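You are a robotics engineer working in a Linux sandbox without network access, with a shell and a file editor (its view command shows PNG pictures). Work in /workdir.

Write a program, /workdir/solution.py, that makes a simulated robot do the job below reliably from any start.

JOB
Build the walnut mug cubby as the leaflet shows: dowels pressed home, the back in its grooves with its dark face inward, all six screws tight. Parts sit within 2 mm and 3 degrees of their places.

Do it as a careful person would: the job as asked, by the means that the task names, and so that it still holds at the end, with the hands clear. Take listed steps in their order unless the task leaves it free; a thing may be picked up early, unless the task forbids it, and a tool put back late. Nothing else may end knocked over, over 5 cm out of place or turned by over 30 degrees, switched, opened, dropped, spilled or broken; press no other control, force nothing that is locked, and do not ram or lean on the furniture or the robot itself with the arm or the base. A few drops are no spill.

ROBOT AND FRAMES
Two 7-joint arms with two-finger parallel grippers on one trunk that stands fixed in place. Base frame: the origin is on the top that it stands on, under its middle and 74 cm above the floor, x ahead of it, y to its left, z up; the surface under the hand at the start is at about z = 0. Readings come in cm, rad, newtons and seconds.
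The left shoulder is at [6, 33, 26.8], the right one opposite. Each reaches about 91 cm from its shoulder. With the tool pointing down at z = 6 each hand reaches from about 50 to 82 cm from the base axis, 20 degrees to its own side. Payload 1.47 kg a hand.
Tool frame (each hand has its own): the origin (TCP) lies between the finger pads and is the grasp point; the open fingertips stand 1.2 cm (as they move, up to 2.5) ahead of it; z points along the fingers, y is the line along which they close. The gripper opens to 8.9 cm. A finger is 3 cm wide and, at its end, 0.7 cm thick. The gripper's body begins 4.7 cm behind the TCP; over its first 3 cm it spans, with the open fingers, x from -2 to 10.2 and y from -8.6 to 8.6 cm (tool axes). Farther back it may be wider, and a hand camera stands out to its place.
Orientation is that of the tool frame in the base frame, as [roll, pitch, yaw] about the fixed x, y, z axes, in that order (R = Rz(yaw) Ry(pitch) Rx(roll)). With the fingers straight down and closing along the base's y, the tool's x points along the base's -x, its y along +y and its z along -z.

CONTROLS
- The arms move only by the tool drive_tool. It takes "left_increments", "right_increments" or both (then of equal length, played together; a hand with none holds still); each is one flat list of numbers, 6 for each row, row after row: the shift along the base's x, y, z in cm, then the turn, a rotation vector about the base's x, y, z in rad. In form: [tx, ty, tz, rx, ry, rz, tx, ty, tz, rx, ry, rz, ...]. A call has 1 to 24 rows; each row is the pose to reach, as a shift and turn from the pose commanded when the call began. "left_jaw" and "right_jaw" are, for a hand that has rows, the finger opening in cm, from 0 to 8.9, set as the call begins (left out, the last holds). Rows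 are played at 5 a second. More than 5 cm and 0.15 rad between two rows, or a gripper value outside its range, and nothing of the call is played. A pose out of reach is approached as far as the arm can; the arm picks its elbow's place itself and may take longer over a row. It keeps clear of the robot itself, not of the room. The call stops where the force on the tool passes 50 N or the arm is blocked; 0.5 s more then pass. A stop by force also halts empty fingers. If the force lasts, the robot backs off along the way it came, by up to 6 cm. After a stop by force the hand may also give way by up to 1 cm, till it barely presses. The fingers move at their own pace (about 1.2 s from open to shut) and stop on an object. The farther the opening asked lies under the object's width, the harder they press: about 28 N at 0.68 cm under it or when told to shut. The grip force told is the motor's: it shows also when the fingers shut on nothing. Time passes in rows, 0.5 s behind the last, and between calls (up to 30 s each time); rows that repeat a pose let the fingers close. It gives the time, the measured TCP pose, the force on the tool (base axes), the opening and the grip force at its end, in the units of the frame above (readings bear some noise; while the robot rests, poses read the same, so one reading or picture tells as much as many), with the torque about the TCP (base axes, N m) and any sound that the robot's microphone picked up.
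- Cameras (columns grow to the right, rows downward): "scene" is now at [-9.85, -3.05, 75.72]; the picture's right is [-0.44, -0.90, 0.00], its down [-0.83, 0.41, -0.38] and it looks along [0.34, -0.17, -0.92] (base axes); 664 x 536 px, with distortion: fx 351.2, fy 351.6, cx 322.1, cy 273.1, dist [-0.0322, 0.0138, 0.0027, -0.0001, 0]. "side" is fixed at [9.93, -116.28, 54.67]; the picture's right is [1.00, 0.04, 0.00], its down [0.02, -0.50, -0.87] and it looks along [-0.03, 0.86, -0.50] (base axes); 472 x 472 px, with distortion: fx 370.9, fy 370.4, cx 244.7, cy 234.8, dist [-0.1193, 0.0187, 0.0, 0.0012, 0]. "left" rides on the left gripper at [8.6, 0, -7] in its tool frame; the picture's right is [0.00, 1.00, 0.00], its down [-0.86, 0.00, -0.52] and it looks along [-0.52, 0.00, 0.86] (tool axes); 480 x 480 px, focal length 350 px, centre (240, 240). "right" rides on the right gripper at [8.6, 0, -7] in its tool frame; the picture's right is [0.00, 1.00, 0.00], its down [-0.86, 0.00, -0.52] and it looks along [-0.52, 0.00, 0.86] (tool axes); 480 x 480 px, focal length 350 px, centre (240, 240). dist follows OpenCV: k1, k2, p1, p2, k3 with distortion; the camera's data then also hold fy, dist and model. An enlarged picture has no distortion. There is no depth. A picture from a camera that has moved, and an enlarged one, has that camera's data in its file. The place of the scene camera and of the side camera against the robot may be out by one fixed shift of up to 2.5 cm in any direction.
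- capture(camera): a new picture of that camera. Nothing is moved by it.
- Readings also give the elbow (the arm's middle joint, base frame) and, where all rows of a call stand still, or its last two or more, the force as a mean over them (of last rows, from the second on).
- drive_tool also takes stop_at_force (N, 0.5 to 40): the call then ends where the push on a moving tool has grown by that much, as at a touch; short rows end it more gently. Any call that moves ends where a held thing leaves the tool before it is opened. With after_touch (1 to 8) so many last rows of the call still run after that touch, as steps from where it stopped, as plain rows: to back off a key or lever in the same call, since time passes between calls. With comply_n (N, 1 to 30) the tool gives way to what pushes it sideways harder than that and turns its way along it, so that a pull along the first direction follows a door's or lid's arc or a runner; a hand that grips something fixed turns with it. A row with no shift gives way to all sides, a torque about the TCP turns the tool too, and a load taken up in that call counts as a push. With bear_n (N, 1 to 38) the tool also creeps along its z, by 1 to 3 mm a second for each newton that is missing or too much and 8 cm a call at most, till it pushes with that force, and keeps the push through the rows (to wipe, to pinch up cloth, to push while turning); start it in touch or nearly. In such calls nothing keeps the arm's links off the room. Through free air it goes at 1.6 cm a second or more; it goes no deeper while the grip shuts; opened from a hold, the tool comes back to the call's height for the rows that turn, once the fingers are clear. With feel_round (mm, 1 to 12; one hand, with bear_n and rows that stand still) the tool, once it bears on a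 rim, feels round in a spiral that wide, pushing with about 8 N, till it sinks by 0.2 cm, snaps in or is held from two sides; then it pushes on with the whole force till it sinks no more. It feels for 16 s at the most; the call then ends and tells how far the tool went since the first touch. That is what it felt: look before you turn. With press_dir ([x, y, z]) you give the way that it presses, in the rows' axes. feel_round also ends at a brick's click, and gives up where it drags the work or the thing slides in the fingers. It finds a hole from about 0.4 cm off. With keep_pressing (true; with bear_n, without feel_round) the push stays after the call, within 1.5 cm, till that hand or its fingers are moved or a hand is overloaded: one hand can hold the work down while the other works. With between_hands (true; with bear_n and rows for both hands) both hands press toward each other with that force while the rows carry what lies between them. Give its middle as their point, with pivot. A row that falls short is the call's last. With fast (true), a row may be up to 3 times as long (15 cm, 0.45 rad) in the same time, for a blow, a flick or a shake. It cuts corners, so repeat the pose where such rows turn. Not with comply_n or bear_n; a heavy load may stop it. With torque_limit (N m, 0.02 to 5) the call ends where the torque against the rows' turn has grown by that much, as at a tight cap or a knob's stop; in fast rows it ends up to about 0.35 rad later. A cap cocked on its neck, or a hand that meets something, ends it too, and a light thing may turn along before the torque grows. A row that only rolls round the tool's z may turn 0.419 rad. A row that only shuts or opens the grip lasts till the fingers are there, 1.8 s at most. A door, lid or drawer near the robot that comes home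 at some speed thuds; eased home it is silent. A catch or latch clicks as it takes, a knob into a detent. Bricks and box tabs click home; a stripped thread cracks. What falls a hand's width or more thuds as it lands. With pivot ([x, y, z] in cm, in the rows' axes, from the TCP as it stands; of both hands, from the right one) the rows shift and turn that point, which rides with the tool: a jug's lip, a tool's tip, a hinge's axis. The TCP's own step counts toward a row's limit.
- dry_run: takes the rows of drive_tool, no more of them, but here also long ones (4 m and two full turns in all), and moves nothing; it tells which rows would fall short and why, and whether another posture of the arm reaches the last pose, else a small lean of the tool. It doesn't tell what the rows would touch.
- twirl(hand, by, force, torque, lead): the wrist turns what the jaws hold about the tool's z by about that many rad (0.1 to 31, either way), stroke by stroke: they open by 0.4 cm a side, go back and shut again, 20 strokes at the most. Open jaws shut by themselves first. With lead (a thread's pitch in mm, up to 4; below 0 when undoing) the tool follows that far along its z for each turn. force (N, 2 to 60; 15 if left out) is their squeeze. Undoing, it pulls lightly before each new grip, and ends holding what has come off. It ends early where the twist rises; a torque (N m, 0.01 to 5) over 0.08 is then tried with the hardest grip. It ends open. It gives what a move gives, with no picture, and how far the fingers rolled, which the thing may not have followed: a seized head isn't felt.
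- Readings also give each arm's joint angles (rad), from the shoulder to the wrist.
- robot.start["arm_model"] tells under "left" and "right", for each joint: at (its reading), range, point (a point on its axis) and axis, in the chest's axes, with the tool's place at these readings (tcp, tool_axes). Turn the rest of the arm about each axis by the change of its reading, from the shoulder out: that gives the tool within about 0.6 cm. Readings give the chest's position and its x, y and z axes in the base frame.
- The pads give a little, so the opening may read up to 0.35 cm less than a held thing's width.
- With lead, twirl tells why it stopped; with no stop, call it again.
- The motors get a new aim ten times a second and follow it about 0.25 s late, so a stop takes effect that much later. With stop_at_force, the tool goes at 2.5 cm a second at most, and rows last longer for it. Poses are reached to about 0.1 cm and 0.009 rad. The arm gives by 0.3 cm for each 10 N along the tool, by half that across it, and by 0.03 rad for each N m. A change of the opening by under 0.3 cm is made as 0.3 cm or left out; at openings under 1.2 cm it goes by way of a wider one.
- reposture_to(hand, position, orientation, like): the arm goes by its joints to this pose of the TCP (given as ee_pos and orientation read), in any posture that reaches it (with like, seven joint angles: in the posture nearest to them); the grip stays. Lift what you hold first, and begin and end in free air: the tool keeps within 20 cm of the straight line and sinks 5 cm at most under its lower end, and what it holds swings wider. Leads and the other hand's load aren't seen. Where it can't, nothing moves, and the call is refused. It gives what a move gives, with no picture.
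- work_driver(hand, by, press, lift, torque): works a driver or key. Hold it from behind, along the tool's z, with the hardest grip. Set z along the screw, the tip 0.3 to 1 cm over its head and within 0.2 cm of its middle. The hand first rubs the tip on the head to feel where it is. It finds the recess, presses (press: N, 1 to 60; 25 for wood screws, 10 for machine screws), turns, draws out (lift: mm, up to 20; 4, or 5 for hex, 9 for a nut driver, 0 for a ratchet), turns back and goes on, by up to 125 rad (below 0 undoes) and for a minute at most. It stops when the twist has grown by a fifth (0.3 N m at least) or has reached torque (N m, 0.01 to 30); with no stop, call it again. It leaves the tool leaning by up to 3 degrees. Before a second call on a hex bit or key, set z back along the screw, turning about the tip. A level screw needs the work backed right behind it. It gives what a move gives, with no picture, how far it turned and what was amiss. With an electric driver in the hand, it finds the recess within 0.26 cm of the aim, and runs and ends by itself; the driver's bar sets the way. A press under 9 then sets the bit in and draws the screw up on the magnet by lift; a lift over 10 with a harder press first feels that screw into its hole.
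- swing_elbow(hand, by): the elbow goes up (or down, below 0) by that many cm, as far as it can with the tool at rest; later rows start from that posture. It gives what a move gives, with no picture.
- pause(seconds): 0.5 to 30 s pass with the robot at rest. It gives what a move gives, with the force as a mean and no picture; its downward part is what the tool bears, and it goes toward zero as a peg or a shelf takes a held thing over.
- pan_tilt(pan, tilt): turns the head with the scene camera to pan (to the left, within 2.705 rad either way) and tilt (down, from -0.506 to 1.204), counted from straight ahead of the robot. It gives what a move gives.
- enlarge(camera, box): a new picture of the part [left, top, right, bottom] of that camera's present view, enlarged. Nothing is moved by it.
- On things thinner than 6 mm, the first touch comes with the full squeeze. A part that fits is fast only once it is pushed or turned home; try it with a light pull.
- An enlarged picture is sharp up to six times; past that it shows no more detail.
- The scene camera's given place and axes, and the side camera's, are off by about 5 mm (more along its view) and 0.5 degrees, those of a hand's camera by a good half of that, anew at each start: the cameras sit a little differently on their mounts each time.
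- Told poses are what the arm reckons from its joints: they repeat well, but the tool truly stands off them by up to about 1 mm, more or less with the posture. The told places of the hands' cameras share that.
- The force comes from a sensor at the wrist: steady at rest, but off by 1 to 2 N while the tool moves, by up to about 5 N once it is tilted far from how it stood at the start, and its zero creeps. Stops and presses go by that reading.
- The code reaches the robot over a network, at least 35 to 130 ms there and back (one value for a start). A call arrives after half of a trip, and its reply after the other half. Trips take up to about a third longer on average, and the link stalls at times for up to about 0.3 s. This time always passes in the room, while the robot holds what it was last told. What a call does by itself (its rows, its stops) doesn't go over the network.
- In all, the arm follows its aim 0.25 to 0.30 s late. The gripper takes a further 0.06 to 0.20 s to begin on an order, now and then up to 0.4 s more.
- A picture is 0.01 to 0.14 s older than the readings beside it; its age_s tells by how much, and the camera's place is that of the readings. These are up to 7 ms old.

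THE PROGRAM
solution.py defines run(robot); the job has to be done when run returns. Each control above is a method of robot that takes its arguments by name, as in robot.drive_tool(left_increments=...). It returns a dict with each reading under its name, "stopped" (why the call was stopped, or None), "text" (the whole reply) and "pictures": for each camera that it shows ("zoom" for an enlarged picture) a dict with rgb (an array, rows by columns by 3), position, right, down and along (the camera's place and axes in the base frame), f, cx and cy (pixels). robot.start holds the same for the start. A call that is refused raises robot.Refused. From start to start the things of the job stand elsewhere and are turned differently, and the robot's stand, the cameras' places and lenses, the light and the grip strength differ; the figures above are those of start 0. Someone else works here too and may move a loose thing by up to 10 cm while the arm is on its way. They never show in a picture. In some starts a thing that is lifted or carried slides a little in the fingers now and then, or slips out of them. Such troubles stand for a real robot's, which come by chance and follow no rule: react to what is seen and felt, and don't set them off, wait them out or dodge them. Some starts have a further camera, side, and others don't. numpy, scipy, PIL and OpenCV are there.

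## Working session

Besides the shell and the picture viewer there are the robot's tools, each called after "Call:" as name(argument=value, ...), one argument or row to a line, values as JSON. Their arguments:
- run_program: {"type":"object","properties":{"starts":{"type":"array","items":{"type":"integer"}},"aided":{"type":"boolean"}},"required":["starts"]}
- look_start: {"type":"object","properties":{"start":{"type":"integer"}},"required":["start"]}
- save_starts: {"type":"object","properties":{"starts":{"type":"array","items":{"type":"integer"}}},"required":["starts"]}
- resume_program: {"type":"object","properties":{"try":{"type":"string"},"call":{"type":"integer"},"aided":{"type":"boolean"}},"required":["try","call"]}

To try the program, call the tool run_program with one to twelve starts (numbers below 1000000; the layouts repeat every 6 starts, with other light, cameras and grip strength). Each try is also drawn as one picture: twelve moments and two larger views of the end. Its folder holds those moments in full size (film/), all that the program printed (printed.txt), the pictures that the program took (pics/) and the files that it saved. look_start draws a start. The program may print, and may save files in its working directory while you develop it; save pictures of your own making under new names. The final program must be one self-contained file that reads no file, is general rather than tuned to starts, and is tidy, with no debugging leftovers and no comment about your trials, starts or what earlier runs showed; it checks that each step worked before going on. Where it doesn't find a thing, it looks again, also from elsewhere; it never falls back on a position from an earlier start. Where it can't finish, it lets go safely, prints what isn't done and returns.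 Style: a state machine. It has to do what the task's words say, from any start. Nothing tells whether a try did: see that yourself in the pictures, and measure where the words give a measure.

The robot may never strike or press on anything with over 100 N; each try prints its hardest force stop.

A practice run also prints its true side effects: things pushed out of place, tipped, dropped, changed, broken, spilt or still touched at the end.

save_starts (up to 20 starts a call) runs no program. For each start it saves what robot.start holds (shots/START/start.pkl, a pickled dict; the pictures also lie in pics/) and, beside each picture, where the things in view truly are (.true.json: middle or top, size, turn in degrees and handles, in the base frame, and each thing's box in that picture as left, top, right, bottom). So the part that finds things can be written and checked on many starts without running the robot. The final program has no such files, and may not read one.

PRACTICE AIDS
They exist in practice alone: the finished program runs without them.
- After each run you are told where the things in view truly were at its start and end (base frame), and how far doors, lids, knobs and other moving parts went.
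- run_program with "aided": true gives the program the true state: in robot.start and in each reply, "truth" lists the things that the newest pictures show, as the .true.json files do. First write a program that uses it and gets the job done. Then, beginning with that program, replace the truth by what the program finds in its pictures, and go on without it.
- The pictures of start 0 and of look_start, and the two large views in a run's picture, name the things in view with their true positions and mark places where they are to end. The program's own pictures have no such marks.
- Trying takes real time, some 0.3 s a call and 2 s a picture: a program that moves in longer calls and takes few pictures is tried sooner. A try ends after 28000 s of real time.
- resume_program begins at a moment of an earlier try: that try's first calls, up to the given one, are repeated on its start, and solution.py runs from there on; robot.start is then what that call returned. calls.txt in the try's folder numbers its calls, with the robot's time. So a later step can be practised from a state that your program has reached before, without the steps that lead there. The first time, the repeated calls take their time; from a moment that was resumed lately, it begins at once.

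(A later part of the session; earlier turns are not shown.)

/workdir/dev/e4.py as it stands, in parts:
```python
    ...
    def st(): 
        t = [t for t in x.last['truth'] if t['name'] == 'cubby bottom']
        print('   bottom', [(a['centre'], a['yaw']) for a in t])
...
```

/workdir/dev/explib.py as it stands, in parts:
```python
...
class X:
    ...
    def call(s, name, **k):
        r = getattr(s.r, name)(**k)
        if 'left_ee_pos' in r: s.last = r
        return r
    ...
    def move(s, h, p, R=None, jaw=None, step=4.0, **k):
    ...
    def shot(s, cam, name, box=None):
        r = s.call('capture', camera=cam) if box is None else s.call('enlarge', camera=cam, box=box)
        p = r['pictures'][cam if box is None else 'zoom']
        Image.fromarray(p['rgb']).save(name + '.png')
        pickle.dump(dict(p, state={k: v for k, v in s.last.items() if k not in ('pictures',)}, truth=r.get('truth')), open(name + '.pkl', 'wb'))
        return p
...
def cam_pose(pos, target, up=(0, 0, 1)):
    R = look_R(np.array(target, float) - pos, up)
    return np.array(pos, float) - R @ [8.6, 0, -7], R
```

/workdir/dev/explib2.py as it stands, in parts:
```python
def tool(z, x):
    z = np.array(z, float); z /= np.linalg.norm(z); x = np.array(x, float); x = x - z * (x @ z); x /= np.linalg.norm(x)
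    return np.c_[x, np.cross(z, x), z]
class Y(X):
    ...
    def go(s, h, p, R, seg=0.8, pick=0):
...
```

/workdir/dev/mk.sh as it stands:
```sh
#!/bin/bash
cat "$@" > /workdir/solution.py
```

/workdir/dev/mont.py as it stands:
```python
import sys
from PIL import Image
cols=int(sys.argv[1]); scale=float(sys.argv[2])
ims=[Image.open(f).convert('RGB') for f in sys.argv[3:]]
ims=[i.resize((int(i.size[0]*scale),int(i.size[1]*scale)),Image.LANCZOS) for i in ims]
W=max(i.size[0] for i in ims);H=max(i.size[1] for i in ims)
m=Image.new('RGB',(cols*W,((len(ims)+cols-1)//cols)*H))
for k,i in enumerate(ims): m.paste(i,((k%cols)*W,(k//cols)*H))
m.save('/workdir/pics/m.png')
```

```bash
cd /workdir/runs/007_start1; head -c 4200 printed.txt
```

```text
  seg [ 42.874 -10.256  38.595] dq [ 0.092 -0.004 -0.087  0.004 -0.008 -0.002  0.008] None 2.7
go right [ 37.99 -33.02  42.  ] [ 0.017 -0.478 -0.016  1.939 -0.002  1.679  0.003] 6.1
go left [22.26 16.98 14.02] [ 0.705 -0.679 -0.012  2.869  0.098  1.072  0.648] 11.7
move left [22.3 17.   6. ] err [0.04 0.04 0.  ] 0.004 q [ 0.721 -0.422 -0.019  2.981  0.143  0.702  0.586]
STOPPED stopped in row 1 (left hand): the force on the tool changed by as much as was asked; the commanded pose now lies on the row's line, as far along as the tool got
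move left [22.3 17.   2.5] err [-0.03  0.01  1.72] 0.004 q [ 0.733 -0.344 -0.017  2.997  0.164  0.607  0.574]
    stopped in row 1 (left hand): the force on the tool changed by as much as was asked; the commanded pose now lies on the row's line, as far along as the tool got | [22.27 17.01  4.22] F [-0.7, 0.2, 1.1] T [-0.01, 0.0, 0.0] open 0.0 22.2 {'clock': 16.1}
    None | [29.59 13.79  4.2 ] F [-2.0, 1.0, 16.2] T [0.01, -0.14, 0.02] open 0.0 22.7 {'clock': 20.7}
move left [29.59 13.79 14.2 ] err [-0.31  0.26 -0.69] 0.012 q [ 0.665 -0.358 -0.038  2.663  0.093  0.953  0.569]
[([27.8, 23.8, 0.8], -79.0)]
go left [23.46 34.03 13.98] [-0.051 -0.929  0.     2.981 -0.007  1.236 -0.047] 24.6
move left [23.5 34.   6. ] err [0.04 0.   0.04] 0.005 q [-0.051 -0.663  0.     3.117 -0.01   0.841 -0.042]
STOPPED stopped in row 1 (left hand): the force on the tool changed by as much as was asked; the commanded pose now lies on the row's line, as far along as the tool got
move left [23.5 34.   2.5] err [ 0.09 -0.03  1.73] 0.001 q [-0.049 -0.569  0.002  3.136 -0.01   0.724 -0.04 ]
    stopped in row 1 (left hand): the force on the tool changed by as much as was asked; the commanded pose now lies on the row's line, as far along as the tool got | [23.59 33.97  4.23] F [-0.5, -0.3, 1.5] T [0.01, 0.0, -0.01] open 0.0 18.3 {'clock': 28.8}
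    None | [27.55 34.06  4.22] F [-4.6, 1.6, 12.8] T [-0.02, -0.03, 0.01] open 0.0 21.9 {'clock': 33.4}
move left [27.55 34.06 14.22] err [-0.06 -0.06 -0.42] 0.002 q [-0.044 -0.702  0.003  2.882 -0.005  1.108 -0.038]
[([36.4, 27.4, 0.8], -86.0)]
go left [31.97 55.04 45.02] [-0.691 -0.375 -0.009  1.768 -0.003  1.749  0.084] 39.3
[[ 1.437  0.636  0.02   2.46   0.406 -1.533 -1.6  ]
 [ 1.428  0.092 -0.017  2.579 -2.737  1.132  1.393]
 [-0.331  2.009  1.338  2.599  2.811  1.229 -0.275]
 [-0.239 -0.969  1.712  2.486 -2.685  0.724  2.24 ]]
[[ 0.251 -0.065  0.01   2.467 -1.375 -1.396 -0.848]
 [ 0.489 -0.067 -0.223  2.468 -1.381 -1.382 -0.852]
 [ 0.591 -0.644 -0.138  2.654  1.72   1.105  2.642]
 [ 0.646 -0.071 -0.377  2.469 -1.386 -1.372 -0.854]
 [ 1.844 -1.354 -0.947  2.777  0.512  0.021 -2.998]
 [ 1.764 -0.501 -1.372  2.482 -1.578 -0.936 -0.907]]
go right [37.97 -5.12 45.06] [ 0.534 -0.349 -0.026  1.871  0.4    1.396  0.483] 47.5
go right [37.98 -4.97 45.  ] [ 0.522 -0.466 -0.112  2.093  0.7    1.234  0.265] 50.3
go right [38.   -4.97 44.95] [ 0.414 -0.536 -0.159  2.361  1.271  1.215 -0.176] 52.6
go right [38.03 -4.94 45.02] [ 0.304 -0.49  -0.133  2.477  1.585  1.377 -0.422] 54.8
go right [38.05 -4.99 45.03] [ 0.244 -0.394 -0.108  2.581  1.857  1.6   -0.637] 57.2
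solution.py:158: UserWarning: Gimbal lock detected. Setting third angle to zero since it is not possible to uniquely determine all angles.
  x.go('right', [32, 0, 42], tool([0, 1, 0], [0, 0, 1]))
  seg [32.  0. 42.] dq [ 0.067 -0.007 -0.066  0.004 -0.002  0.011  0.001] None 1.5
go right [31.94  0.03 41.97] [ 0.333 -0.072 -0.07   2.471 -1.377 -1.384  0.723] 66.6
  seg [32.  0. 42.] dq [ 0.061 -0.001 -0.057  0.004  0.003  0.005 -0.007] None 1.7
go right [31.99  0.03 41.97] [ 0.312 -0.066 -0.047  2.471 -1.372 -1.391 -0.855] 72.1
  seg [31.743 10.619 43.481] dq [-0.23   0.003  0.229 -0.004 -0.005 -0.002 -0.001] None 3.0
  seg [28. 15. 35.] dq [-0.084 -0.001  0.087  0.001  0.002 -0.001 -0.006] None 2.5
go right [28.04 14.94 35.04] [ 1.164  0.077  0.084  2.648  0.218 -1.164 -1.663] 77.6
move right [22 19 21] err [-0.07  0.   -0.01] 0.004 q [ 1.351  0.644  0.115  2.452  0.396 -1.557 -1.651]
clock: 79.0
left_ee_pos: [31.98, 55.01, 45.0]
left_orientation: [-3.14, 0.0, 0.784]
left_wrist_force: [-0.1, -0.4, -0.1]
left_ft_torque: [0.05, 0
```

```bash
cd /workdir/runs/007_start1; ls film; python3 -c "
from PIL import Image
i=Image.open('film.png'); print(i.size); print(Image.open('film/'+sorted(__import__('os').listdir('film'))[0]).size)"; python3 ../../dev/mont.py 3 0.7 film/0[1-5]*.png b.png
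```

```text
00_0s.png
01_6s.png
02_21s.png
03_22s.png
04_27s.png
05_35s.png
06_47s.png
07_60s.png
08_67s.png
09_72s.png
10_79s.png
11_80s.png
(1280, 1000)
(640, 400)
```

View /workdir/pics/m.png

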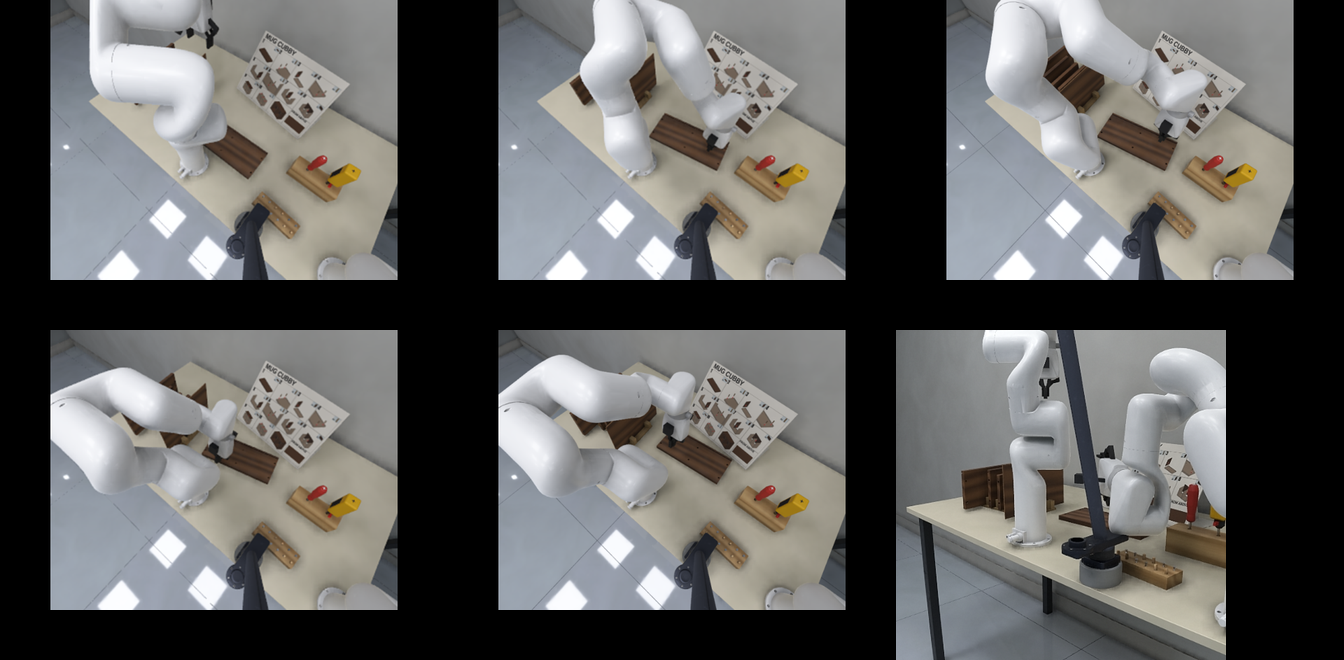

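```bash
cd /workdir/dev
cat > e5.py <<'EOF'
def run(robot):
    x = Y(robot)
    x.go('right', [38, -33, 42], tool([0, 0, -1], [1, 0, 0]))
    x.go('left', [36, 25, 40], tool([0, 0, -1], [0, 1, 0]))
    if x.go('right', *cam_pose(np.array([36, -15, 45.]), (36, 25, 45), (0, 0, -1))):
        for j in (8.9, 2.6, 1.6, 0.0):
            x.move('left', [36, 25, 40], jaw=j)
            r = x.call('pause', seconds=1.5)
            x.shot('right', f'g{j}', [150, 150, 330, 330])
        x.move('left', [36, 25, 40], jaw=2.6)
        x.go('left', [36, 25, 40], tool([0, 0, -1], [1, 0, 0]))
        x.shot('right', 'gside', [120, 110, 360, 350])
        x.shot('right', 'gsideall')
    x.go('right', [38, -33, 42], tool([0, 0, -1], [1, 0, 0]))
    x.go('left', [30, 22, 22], tool([0, 0, -1], [1, 0, 0]))
    x.move('left', [30, 22, 22], jaw=8.9)
    c = np.zeros(6)
    rng = np.random.default_rng(0)
    for k in range(14):
        d = np.r_[rng.normal(size=3) * (0.03 if k < 7 else 0.3), rng.normal(size=3) * (0.001 if k < 7 else 0.006)]
        c += d
        x.call('drive_tool', left_increments=[float(v) for v in d])
        p = x.shot('left', f'n{k}', [160, 100, 400, 340])
        pickle.dump(c, open(f'c{k}.pkl', 'wb'))
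EOF
./mk.sh explib.py kin0.py model.py explib2.py e5.py
```

```text
(no output)
```

Call:
run_program(
  starts=[3],
)

```text
start 3: the program ran to its end; ended at 70 s after 60 calls; force stops 0; side effects: none; picture: runs/008_start3/film.png
truly, at the start (base frame, cm): cubby bottom middle [21.6, 31.3, 0.8], turned -94.0 degrees; cubby side middle [27.6, 71.5, 8.3], turned 9.0 degrees; cubby side middle [29.3, 60.6, 8.3], turned 9.0 degrees; cubby divider middle [28.5, 66.0, 7.7], turned 9.0 degrees; cubby back middle [30.2, 55.4, 10.5], turned 9.0 degrees; cubby top middle [26.7, 77.4, 8.3], turned 9.0 degrees; wooden dowel middle [12.5, -4.5, 3.0], turned -67.0 degrees; wooden dowel middle [13.7, -7.3, 3.0], turned -67.0 degrees; cross screwdriver middle [31.0, -5.9, 10.1], turned -90.0 degrees; electric cross screwdriver middle [30.9, -14.3, 15.9], turned -90.0 degrees; leaflet middle [48.5, 24.2, 13.3], turned -81.0 degrees; way bar (green end pushed in: it drives in; red: o middle [30.4, -14.3, 10.8], slid to 0.5 (shut -0.5, open 0.5); tool block middle [31.0, -10.0, 3.5], turned -90.0 degrees; board holder middle [28.4, 66.5, 2.0], turned -81.0 degrees; screw stand middle [12.1, 0.2, 1.6], turned -67.0 degrees
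truly, at the end (base frame, cm): cubby bottom middle [21.6, 31.3, 0.8], turned -94.0 degrees; cubby side middle [27.6, 71.5, 8.3], turned 9.0 degrees; cubby side middle [29.3, 60.6, 8.3], turned 9.0 degrees; cubby divider middle [28.5, 66.0, 7.7], turned 9.0 degrees; cubby back middle [30.2, 55.4, 10.5], turned 9.0 degrees; cubby top middle [26.7, 77.4, 8.3], turned 9.0 degrees; wooden dowel middle [7.8, 6.5, 3.0], turned -67.0 degrees; wooden dowel middle [9.0, 3.8, 3.0], turned -67.0 degrees; wooden dowel middle [12.5, -4.5, 3.0], turned -67.0 degrees; wooden dowel middle [13.7, -7.3, 3.0], turned -67.0 degrees; wooden dowel middle [12.9, 2.2, 3.0], turned -67.0 degrees; wooden dowel middle [14.1, -0.6, 3.0], turned -67.0 degrees; leaflet middle [48.5, 24.2, 13.3], turned -81.0 degrees; cross screwdriver middle [31.0, -5.9, 10.1], turned -90.0 degrees; electric cross screwdriver middle [30.9, -14.3, 15.9], turned -90.0 degrees; way bar (green end pushed in: it drives in; red: o middle [30.4, -14.3, 10.8], slid to 0.5 (shut -0.5, open 0.5)
truly, parts that move: way bar (green end pushed in: it drives in; red: o slides from -5 (shut) to 5 (open) mm: 5 at the start, 5 to 5 on the way, 5 at the end
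  seg [48.199 -9.597 34.202] dq [ 0.121  0.001 -0.125 -0.002  0.003  0.003  0.   ] None 2.8
go right [ 37.97 -33.03  41.97] [ 0.007 -0.482 -0.005  1.943 -0.002  1.677  0.005] 6.2
go left [35.91 25.04 40.01] [ 0.318 -0.531 -0.035  2.035 -0.023  1.637  1.855] 12.7
go right [36.   -4.5  48.74] [ 0.314 -0.555 -0.012  2.168  1.007  1.292  1.7  ] 18.2
move left [36 25 40] err [ 0.06 -0.08  0.  ] 0.0 q [ 0.316 -0.525 -0.035  2.032 -0.019  1.635  1.859]
move left [36 25 40] err [-0.01 -0.02 -0.05] 0.0 q [ 0.316 -0.529 -0.035  2.035 -0.019  1.635  1.857]
move left [36 25 40] err [-0.01 -0.03  0.06] 0.0 q [ 0.314 -0.527 -0.035  2.032 -0.019  1.639  1.857]
move left [36 25 40] err [-0.02 -0.02 -0.04] 0.001 q [ 0.314 -0.529 -0.035  2.035 -0.019  1.635  1.857]
move left [36 25 40] err [-0.02 -0.01  0.06] 0.001 q [ 0.314 -0.527 -0.035  2.032 -0.019  1.639  1.857]
go left [35.99 25.   40.01] [ 0.229 -0.529  0.023  2.035  0.01   1.635  0.243] 41.3
go right [ 38.02 -32.98  42.02] [-0.007 -0.478  0.002  1.941  0.007  1.677 -0.002] 47.5
go left [29.97 22.02 22.05] [ 0.459 -0.742 -0.024  2.684 -0.019  1.199  0.447] 50.2
move left [30 22 22] err [-0.02 -0.02 -0.08] 0.002 q [ 0.459 -0.742 -0.024  2.688 -0.017  1.194  0.445]
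```

```bash
cd /workdir/runs/008_start3; cat > /tmp/a.py <<'EOF'
import pickle, numpy as np, cv2
from PIL import Image
from scipy.spatial.transform import Rotation as Rot
np.set_printoptions(precision=3, suppress=True, linewidth=200)
out=[]
for n,ax in (('g8.9',1),('g2.6',1),('g0.0',1),('gside',0)):
    p=pickle.load(open(n+'.pkl','rb')); st=p['state']
    R=Rot.from_euler('xyz',st['left_orientation']).as_matrix(); t=np.array(st['left_ee_pos'])
    S=28
    a,b=np.meshgrid((np.arange(22*S)-(11 if ax else 8)*S)/S,(np.arange(20*S)-16*S)/S)
    P=t+a[...,None]*R[:,ax]+b[...,None]*R[:,2]-p['position']
    u=p['cx']+p['f']*(P@p['right'])/(P@p['along']); v=p['cy']+p['f']*(P@p['down'])/(P@p['along'])
    im=cv2.remap(p['rgb'],u.astype('f4'),v.astype('f4'),cv2.INTER_CUBIC)
    im=(255*(im/255.)**0.6).astype('u1')
    for k in range(-16,17):
        c=(255,0,0) if k==0 else (0,120,255) if k%5==0 else (0,200,0)
        o=im.copy()
        cv2.line(o,((k+(11 if ax else 8))*S,0),((k+(11 if ax else 8))*S,999),c,1); cv2.line(o,(0,(k+16)*S),(999,(k+16)*S),c,1)
        im=cv2.addWeighted(o,.45,im,.55,0)
    out.append(im)
Image.fromarray(np.r_[np.concatenate(out[:2],1),np.concatenate(out[2:],1)]).save('/workdir/pics/m.png')
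EOF
python3 /tmp/a.py
```

```text
(no output)
```

View /workdir/pics/m.png

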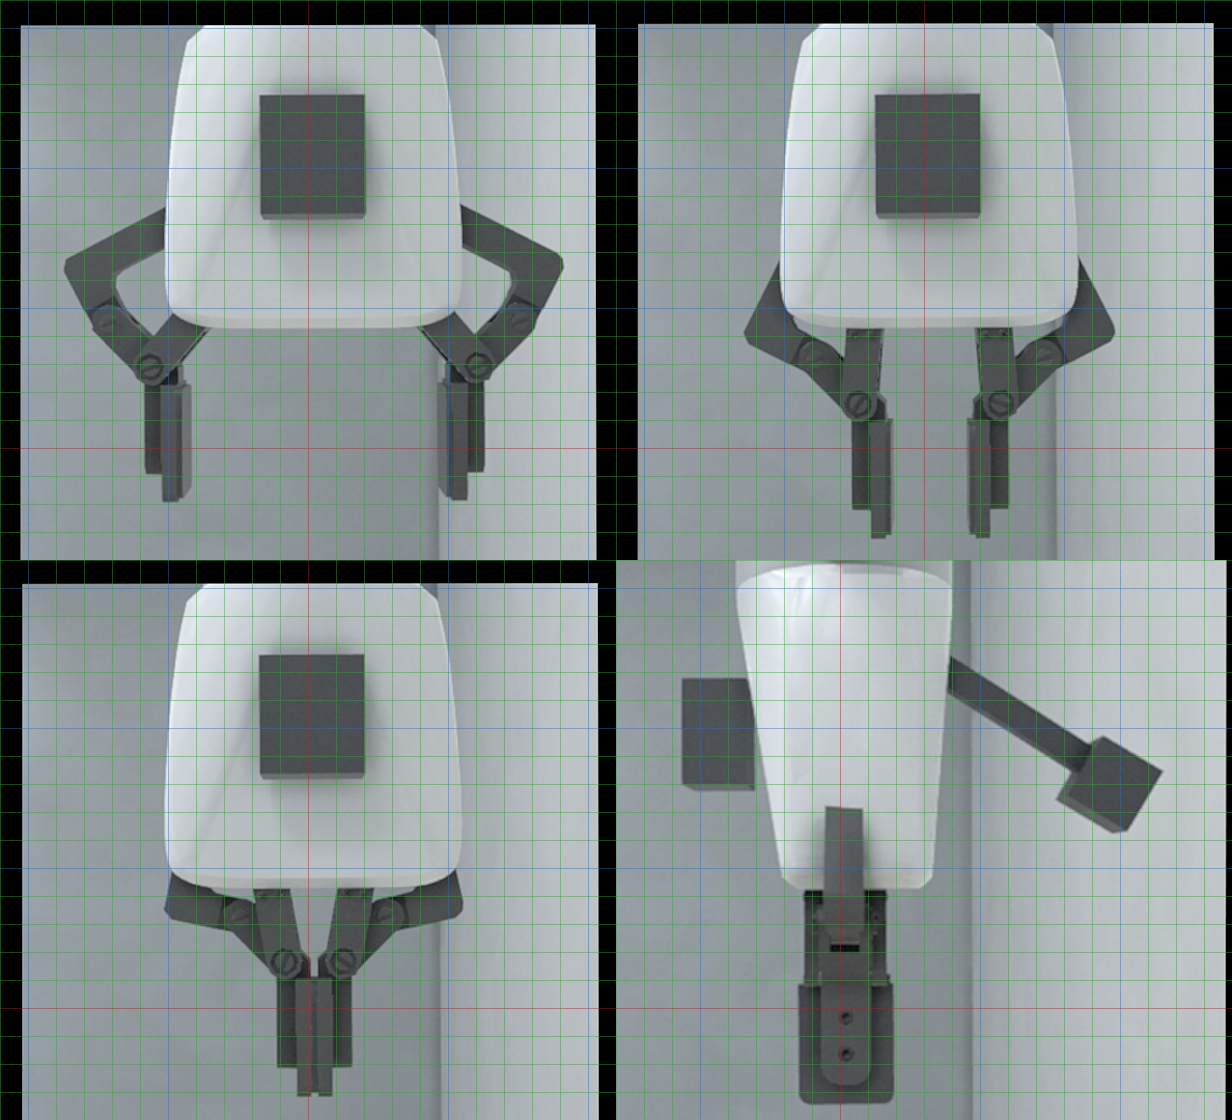

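```bash
cd /workdir/dev
cd /workdir/runs/008_start3; cat > /tmp/a.py <<'EOF'
import pickle, numpy as np, cv2
from scipy.spatial.transform import Rotation as Rot
np.set_printoptions(precision=2, suppress=True, linewidth=200)
P=[pickle.load(open(f'n{k}.pkl','rb')) for k in range(14)]; C=[pickle.load(open(f'c{k}.pkl','rb')) for k in range(14)]
def cam(p): return p['position'],np.c_[p['right'],p['down'],p['along']]
def tool(p): s=p['state']; return np.array(s['left_ee_pos']),Rot.from_euler('xyz',s['left_orientation']).as_matrix()
p0=P[0]; t0,R0=cam(p0); T0,Q0=tool(p0)
g=lambda p: cv2.GaussianBlur(cv2.cvtColor(p['rgb'],cv2.COLOR_RGB2GRAY).astype('f4'),(0,0),1.5)
d=R0@np.array([(240-p0['cx'])/p0['f'],(240-p0['cy'])/p0['f'],1]); X=t0+d*(1.6-t0[2])/d[2]
mt=Q0.T@(t0-T0); mR=Q0.T@R0
def proj(p,t,R): v=R.T@(X-t); return np.array([p['cx'],p['cy']])+p['f']*v[:2]/v[2]-240
print('mm/px',10*np.linalg.norm(X-t0)/p0['f'])
for k in range(1,14):
    W=np.eye(2,3,dtype='f4'); W[:,2]=proj(P[k],*cam(P[k]))
    _,W=cv2.findTransformECC(g(p0),g(P[k]),W,cv2.MOTION_AFFINE,(3,100,1e-6))
    s=W@[240,240,1]-240
    T,Q=tool(P[k]); Tc=T0+C[k][:3]-C[0][:3]; Qc=Rot.from_rotvec(C[k][3:]-C[0][3:]).as_matrix()@Q0
    print(k,s,'cam',proj(P[k],*cam(P[k]))-s,'read',proj(P[k],T+Q@mt,Q@mR)-s,'cmd',proj(P[k],Tc+Qc@mt,Qc@mR)-s, 'mount',Q.T@(cam(P[k])[0]-T), 'cmd-read',(Tc-T))
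EOF
python3 /tmp/a.py
```

```text
mm/px 0.4428622197978795
1 [ 0.02 -0.01] cam [-0.01  0.01] read [-0.01  0.01] cmd [0.03 1.28] mount [ 8.62  0.04 -6.92] cmd-read [ 0.04  0.03 -0.02]
2 [-0.   -0.02] cam [0.02 0.02] read [0.02 0.02] cmd [-0.23  0.48] mount [ 8.62  0.04 -6.92] cmd-read [-0.03  0.02 -0.06]
3 [ 0.   -0.01] cam [0.01 0.02] read [0.01 0.02] cmd [1.06 1.15] mount [ 8.62  0.04 -6.92] cmd-read [-0.02  0.05 -0.06]
4 [-0.03 -0.03] cam [0.04 0.03] read [0.04 0.03] cmd [0.7  2.15] mount [ 8.62  0.04 -6.92] cmd-read [ 0.01  0.06 -0.08]
5 [-0.01 -0.02] cam [0.03 0.03] read [0.03 0.03] cmd [0.8  1.53] mount [ 8.62  0.04 -6.92] cmd-read [-0.02  0.05 -0.09]
6 [-0.01 -0.03] cam [0.02 0.03] read [0.02 0.03] cmd [1.15 1.64] mount [ 8.62  0.04 -6.92] cmd-read [-0.04  0.05 -0.07]
7 [3.59 8.16] cam [ 0.53 -0.54] read [1.03 0.69] cmd [-0.29 -2.6 ] mount [ 8.57  0.06 -6.94] cmd-read [-0.08 -0.02 -0.08]
8 [ 6.89 15.49] cam [ 0.96 -0.08] read [1.21 0.11] cmd [ 0.1  -0.39] mount [ 8.6   0.07 -6.96] cmd-read [-0.06 -0.04 -0.03]
9 [12.71  8.67] cam [ 0.48 -0.16] read [0.38 1.39] cmd [-0.29  0.72] mount [ 8.57  0.06 -6.93] cmd-read [-0.05  0.06 -0.05]
10 [-0.8  -0.09] cam [ 2.48 -0.54] read [1.04 0.02] cmd [3.17 0.2 ] mount [ 8.55  0.13 -6.97] cmd-read [-0.03  0.03  0.  ]
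11 [0.74 8.43] cam [ 2.84 -0.35] read [3.21 0.24] cmd [ 2.21 -1.43] mount [ 8.6   0.06 -6.95] cmd-read [-0.09 -0.01 -0.08]
12 [-12.45   7.35] cam [ 2.96 -0.13] read [ 3.98 -0.28] cmd [4.86 1.78] mount [ 8.64  0.11 -6.96] cmd-read [ 0.    0.03 -0.04]
13 [0.69 7.3 ] cam [ 3.82 -0.65] read [3.82 0.9 ] cmd [3.47 1.95] mount [ 8.58  0.06 -6.89] cmd-read [-0.01  0.01 -0.03]
```

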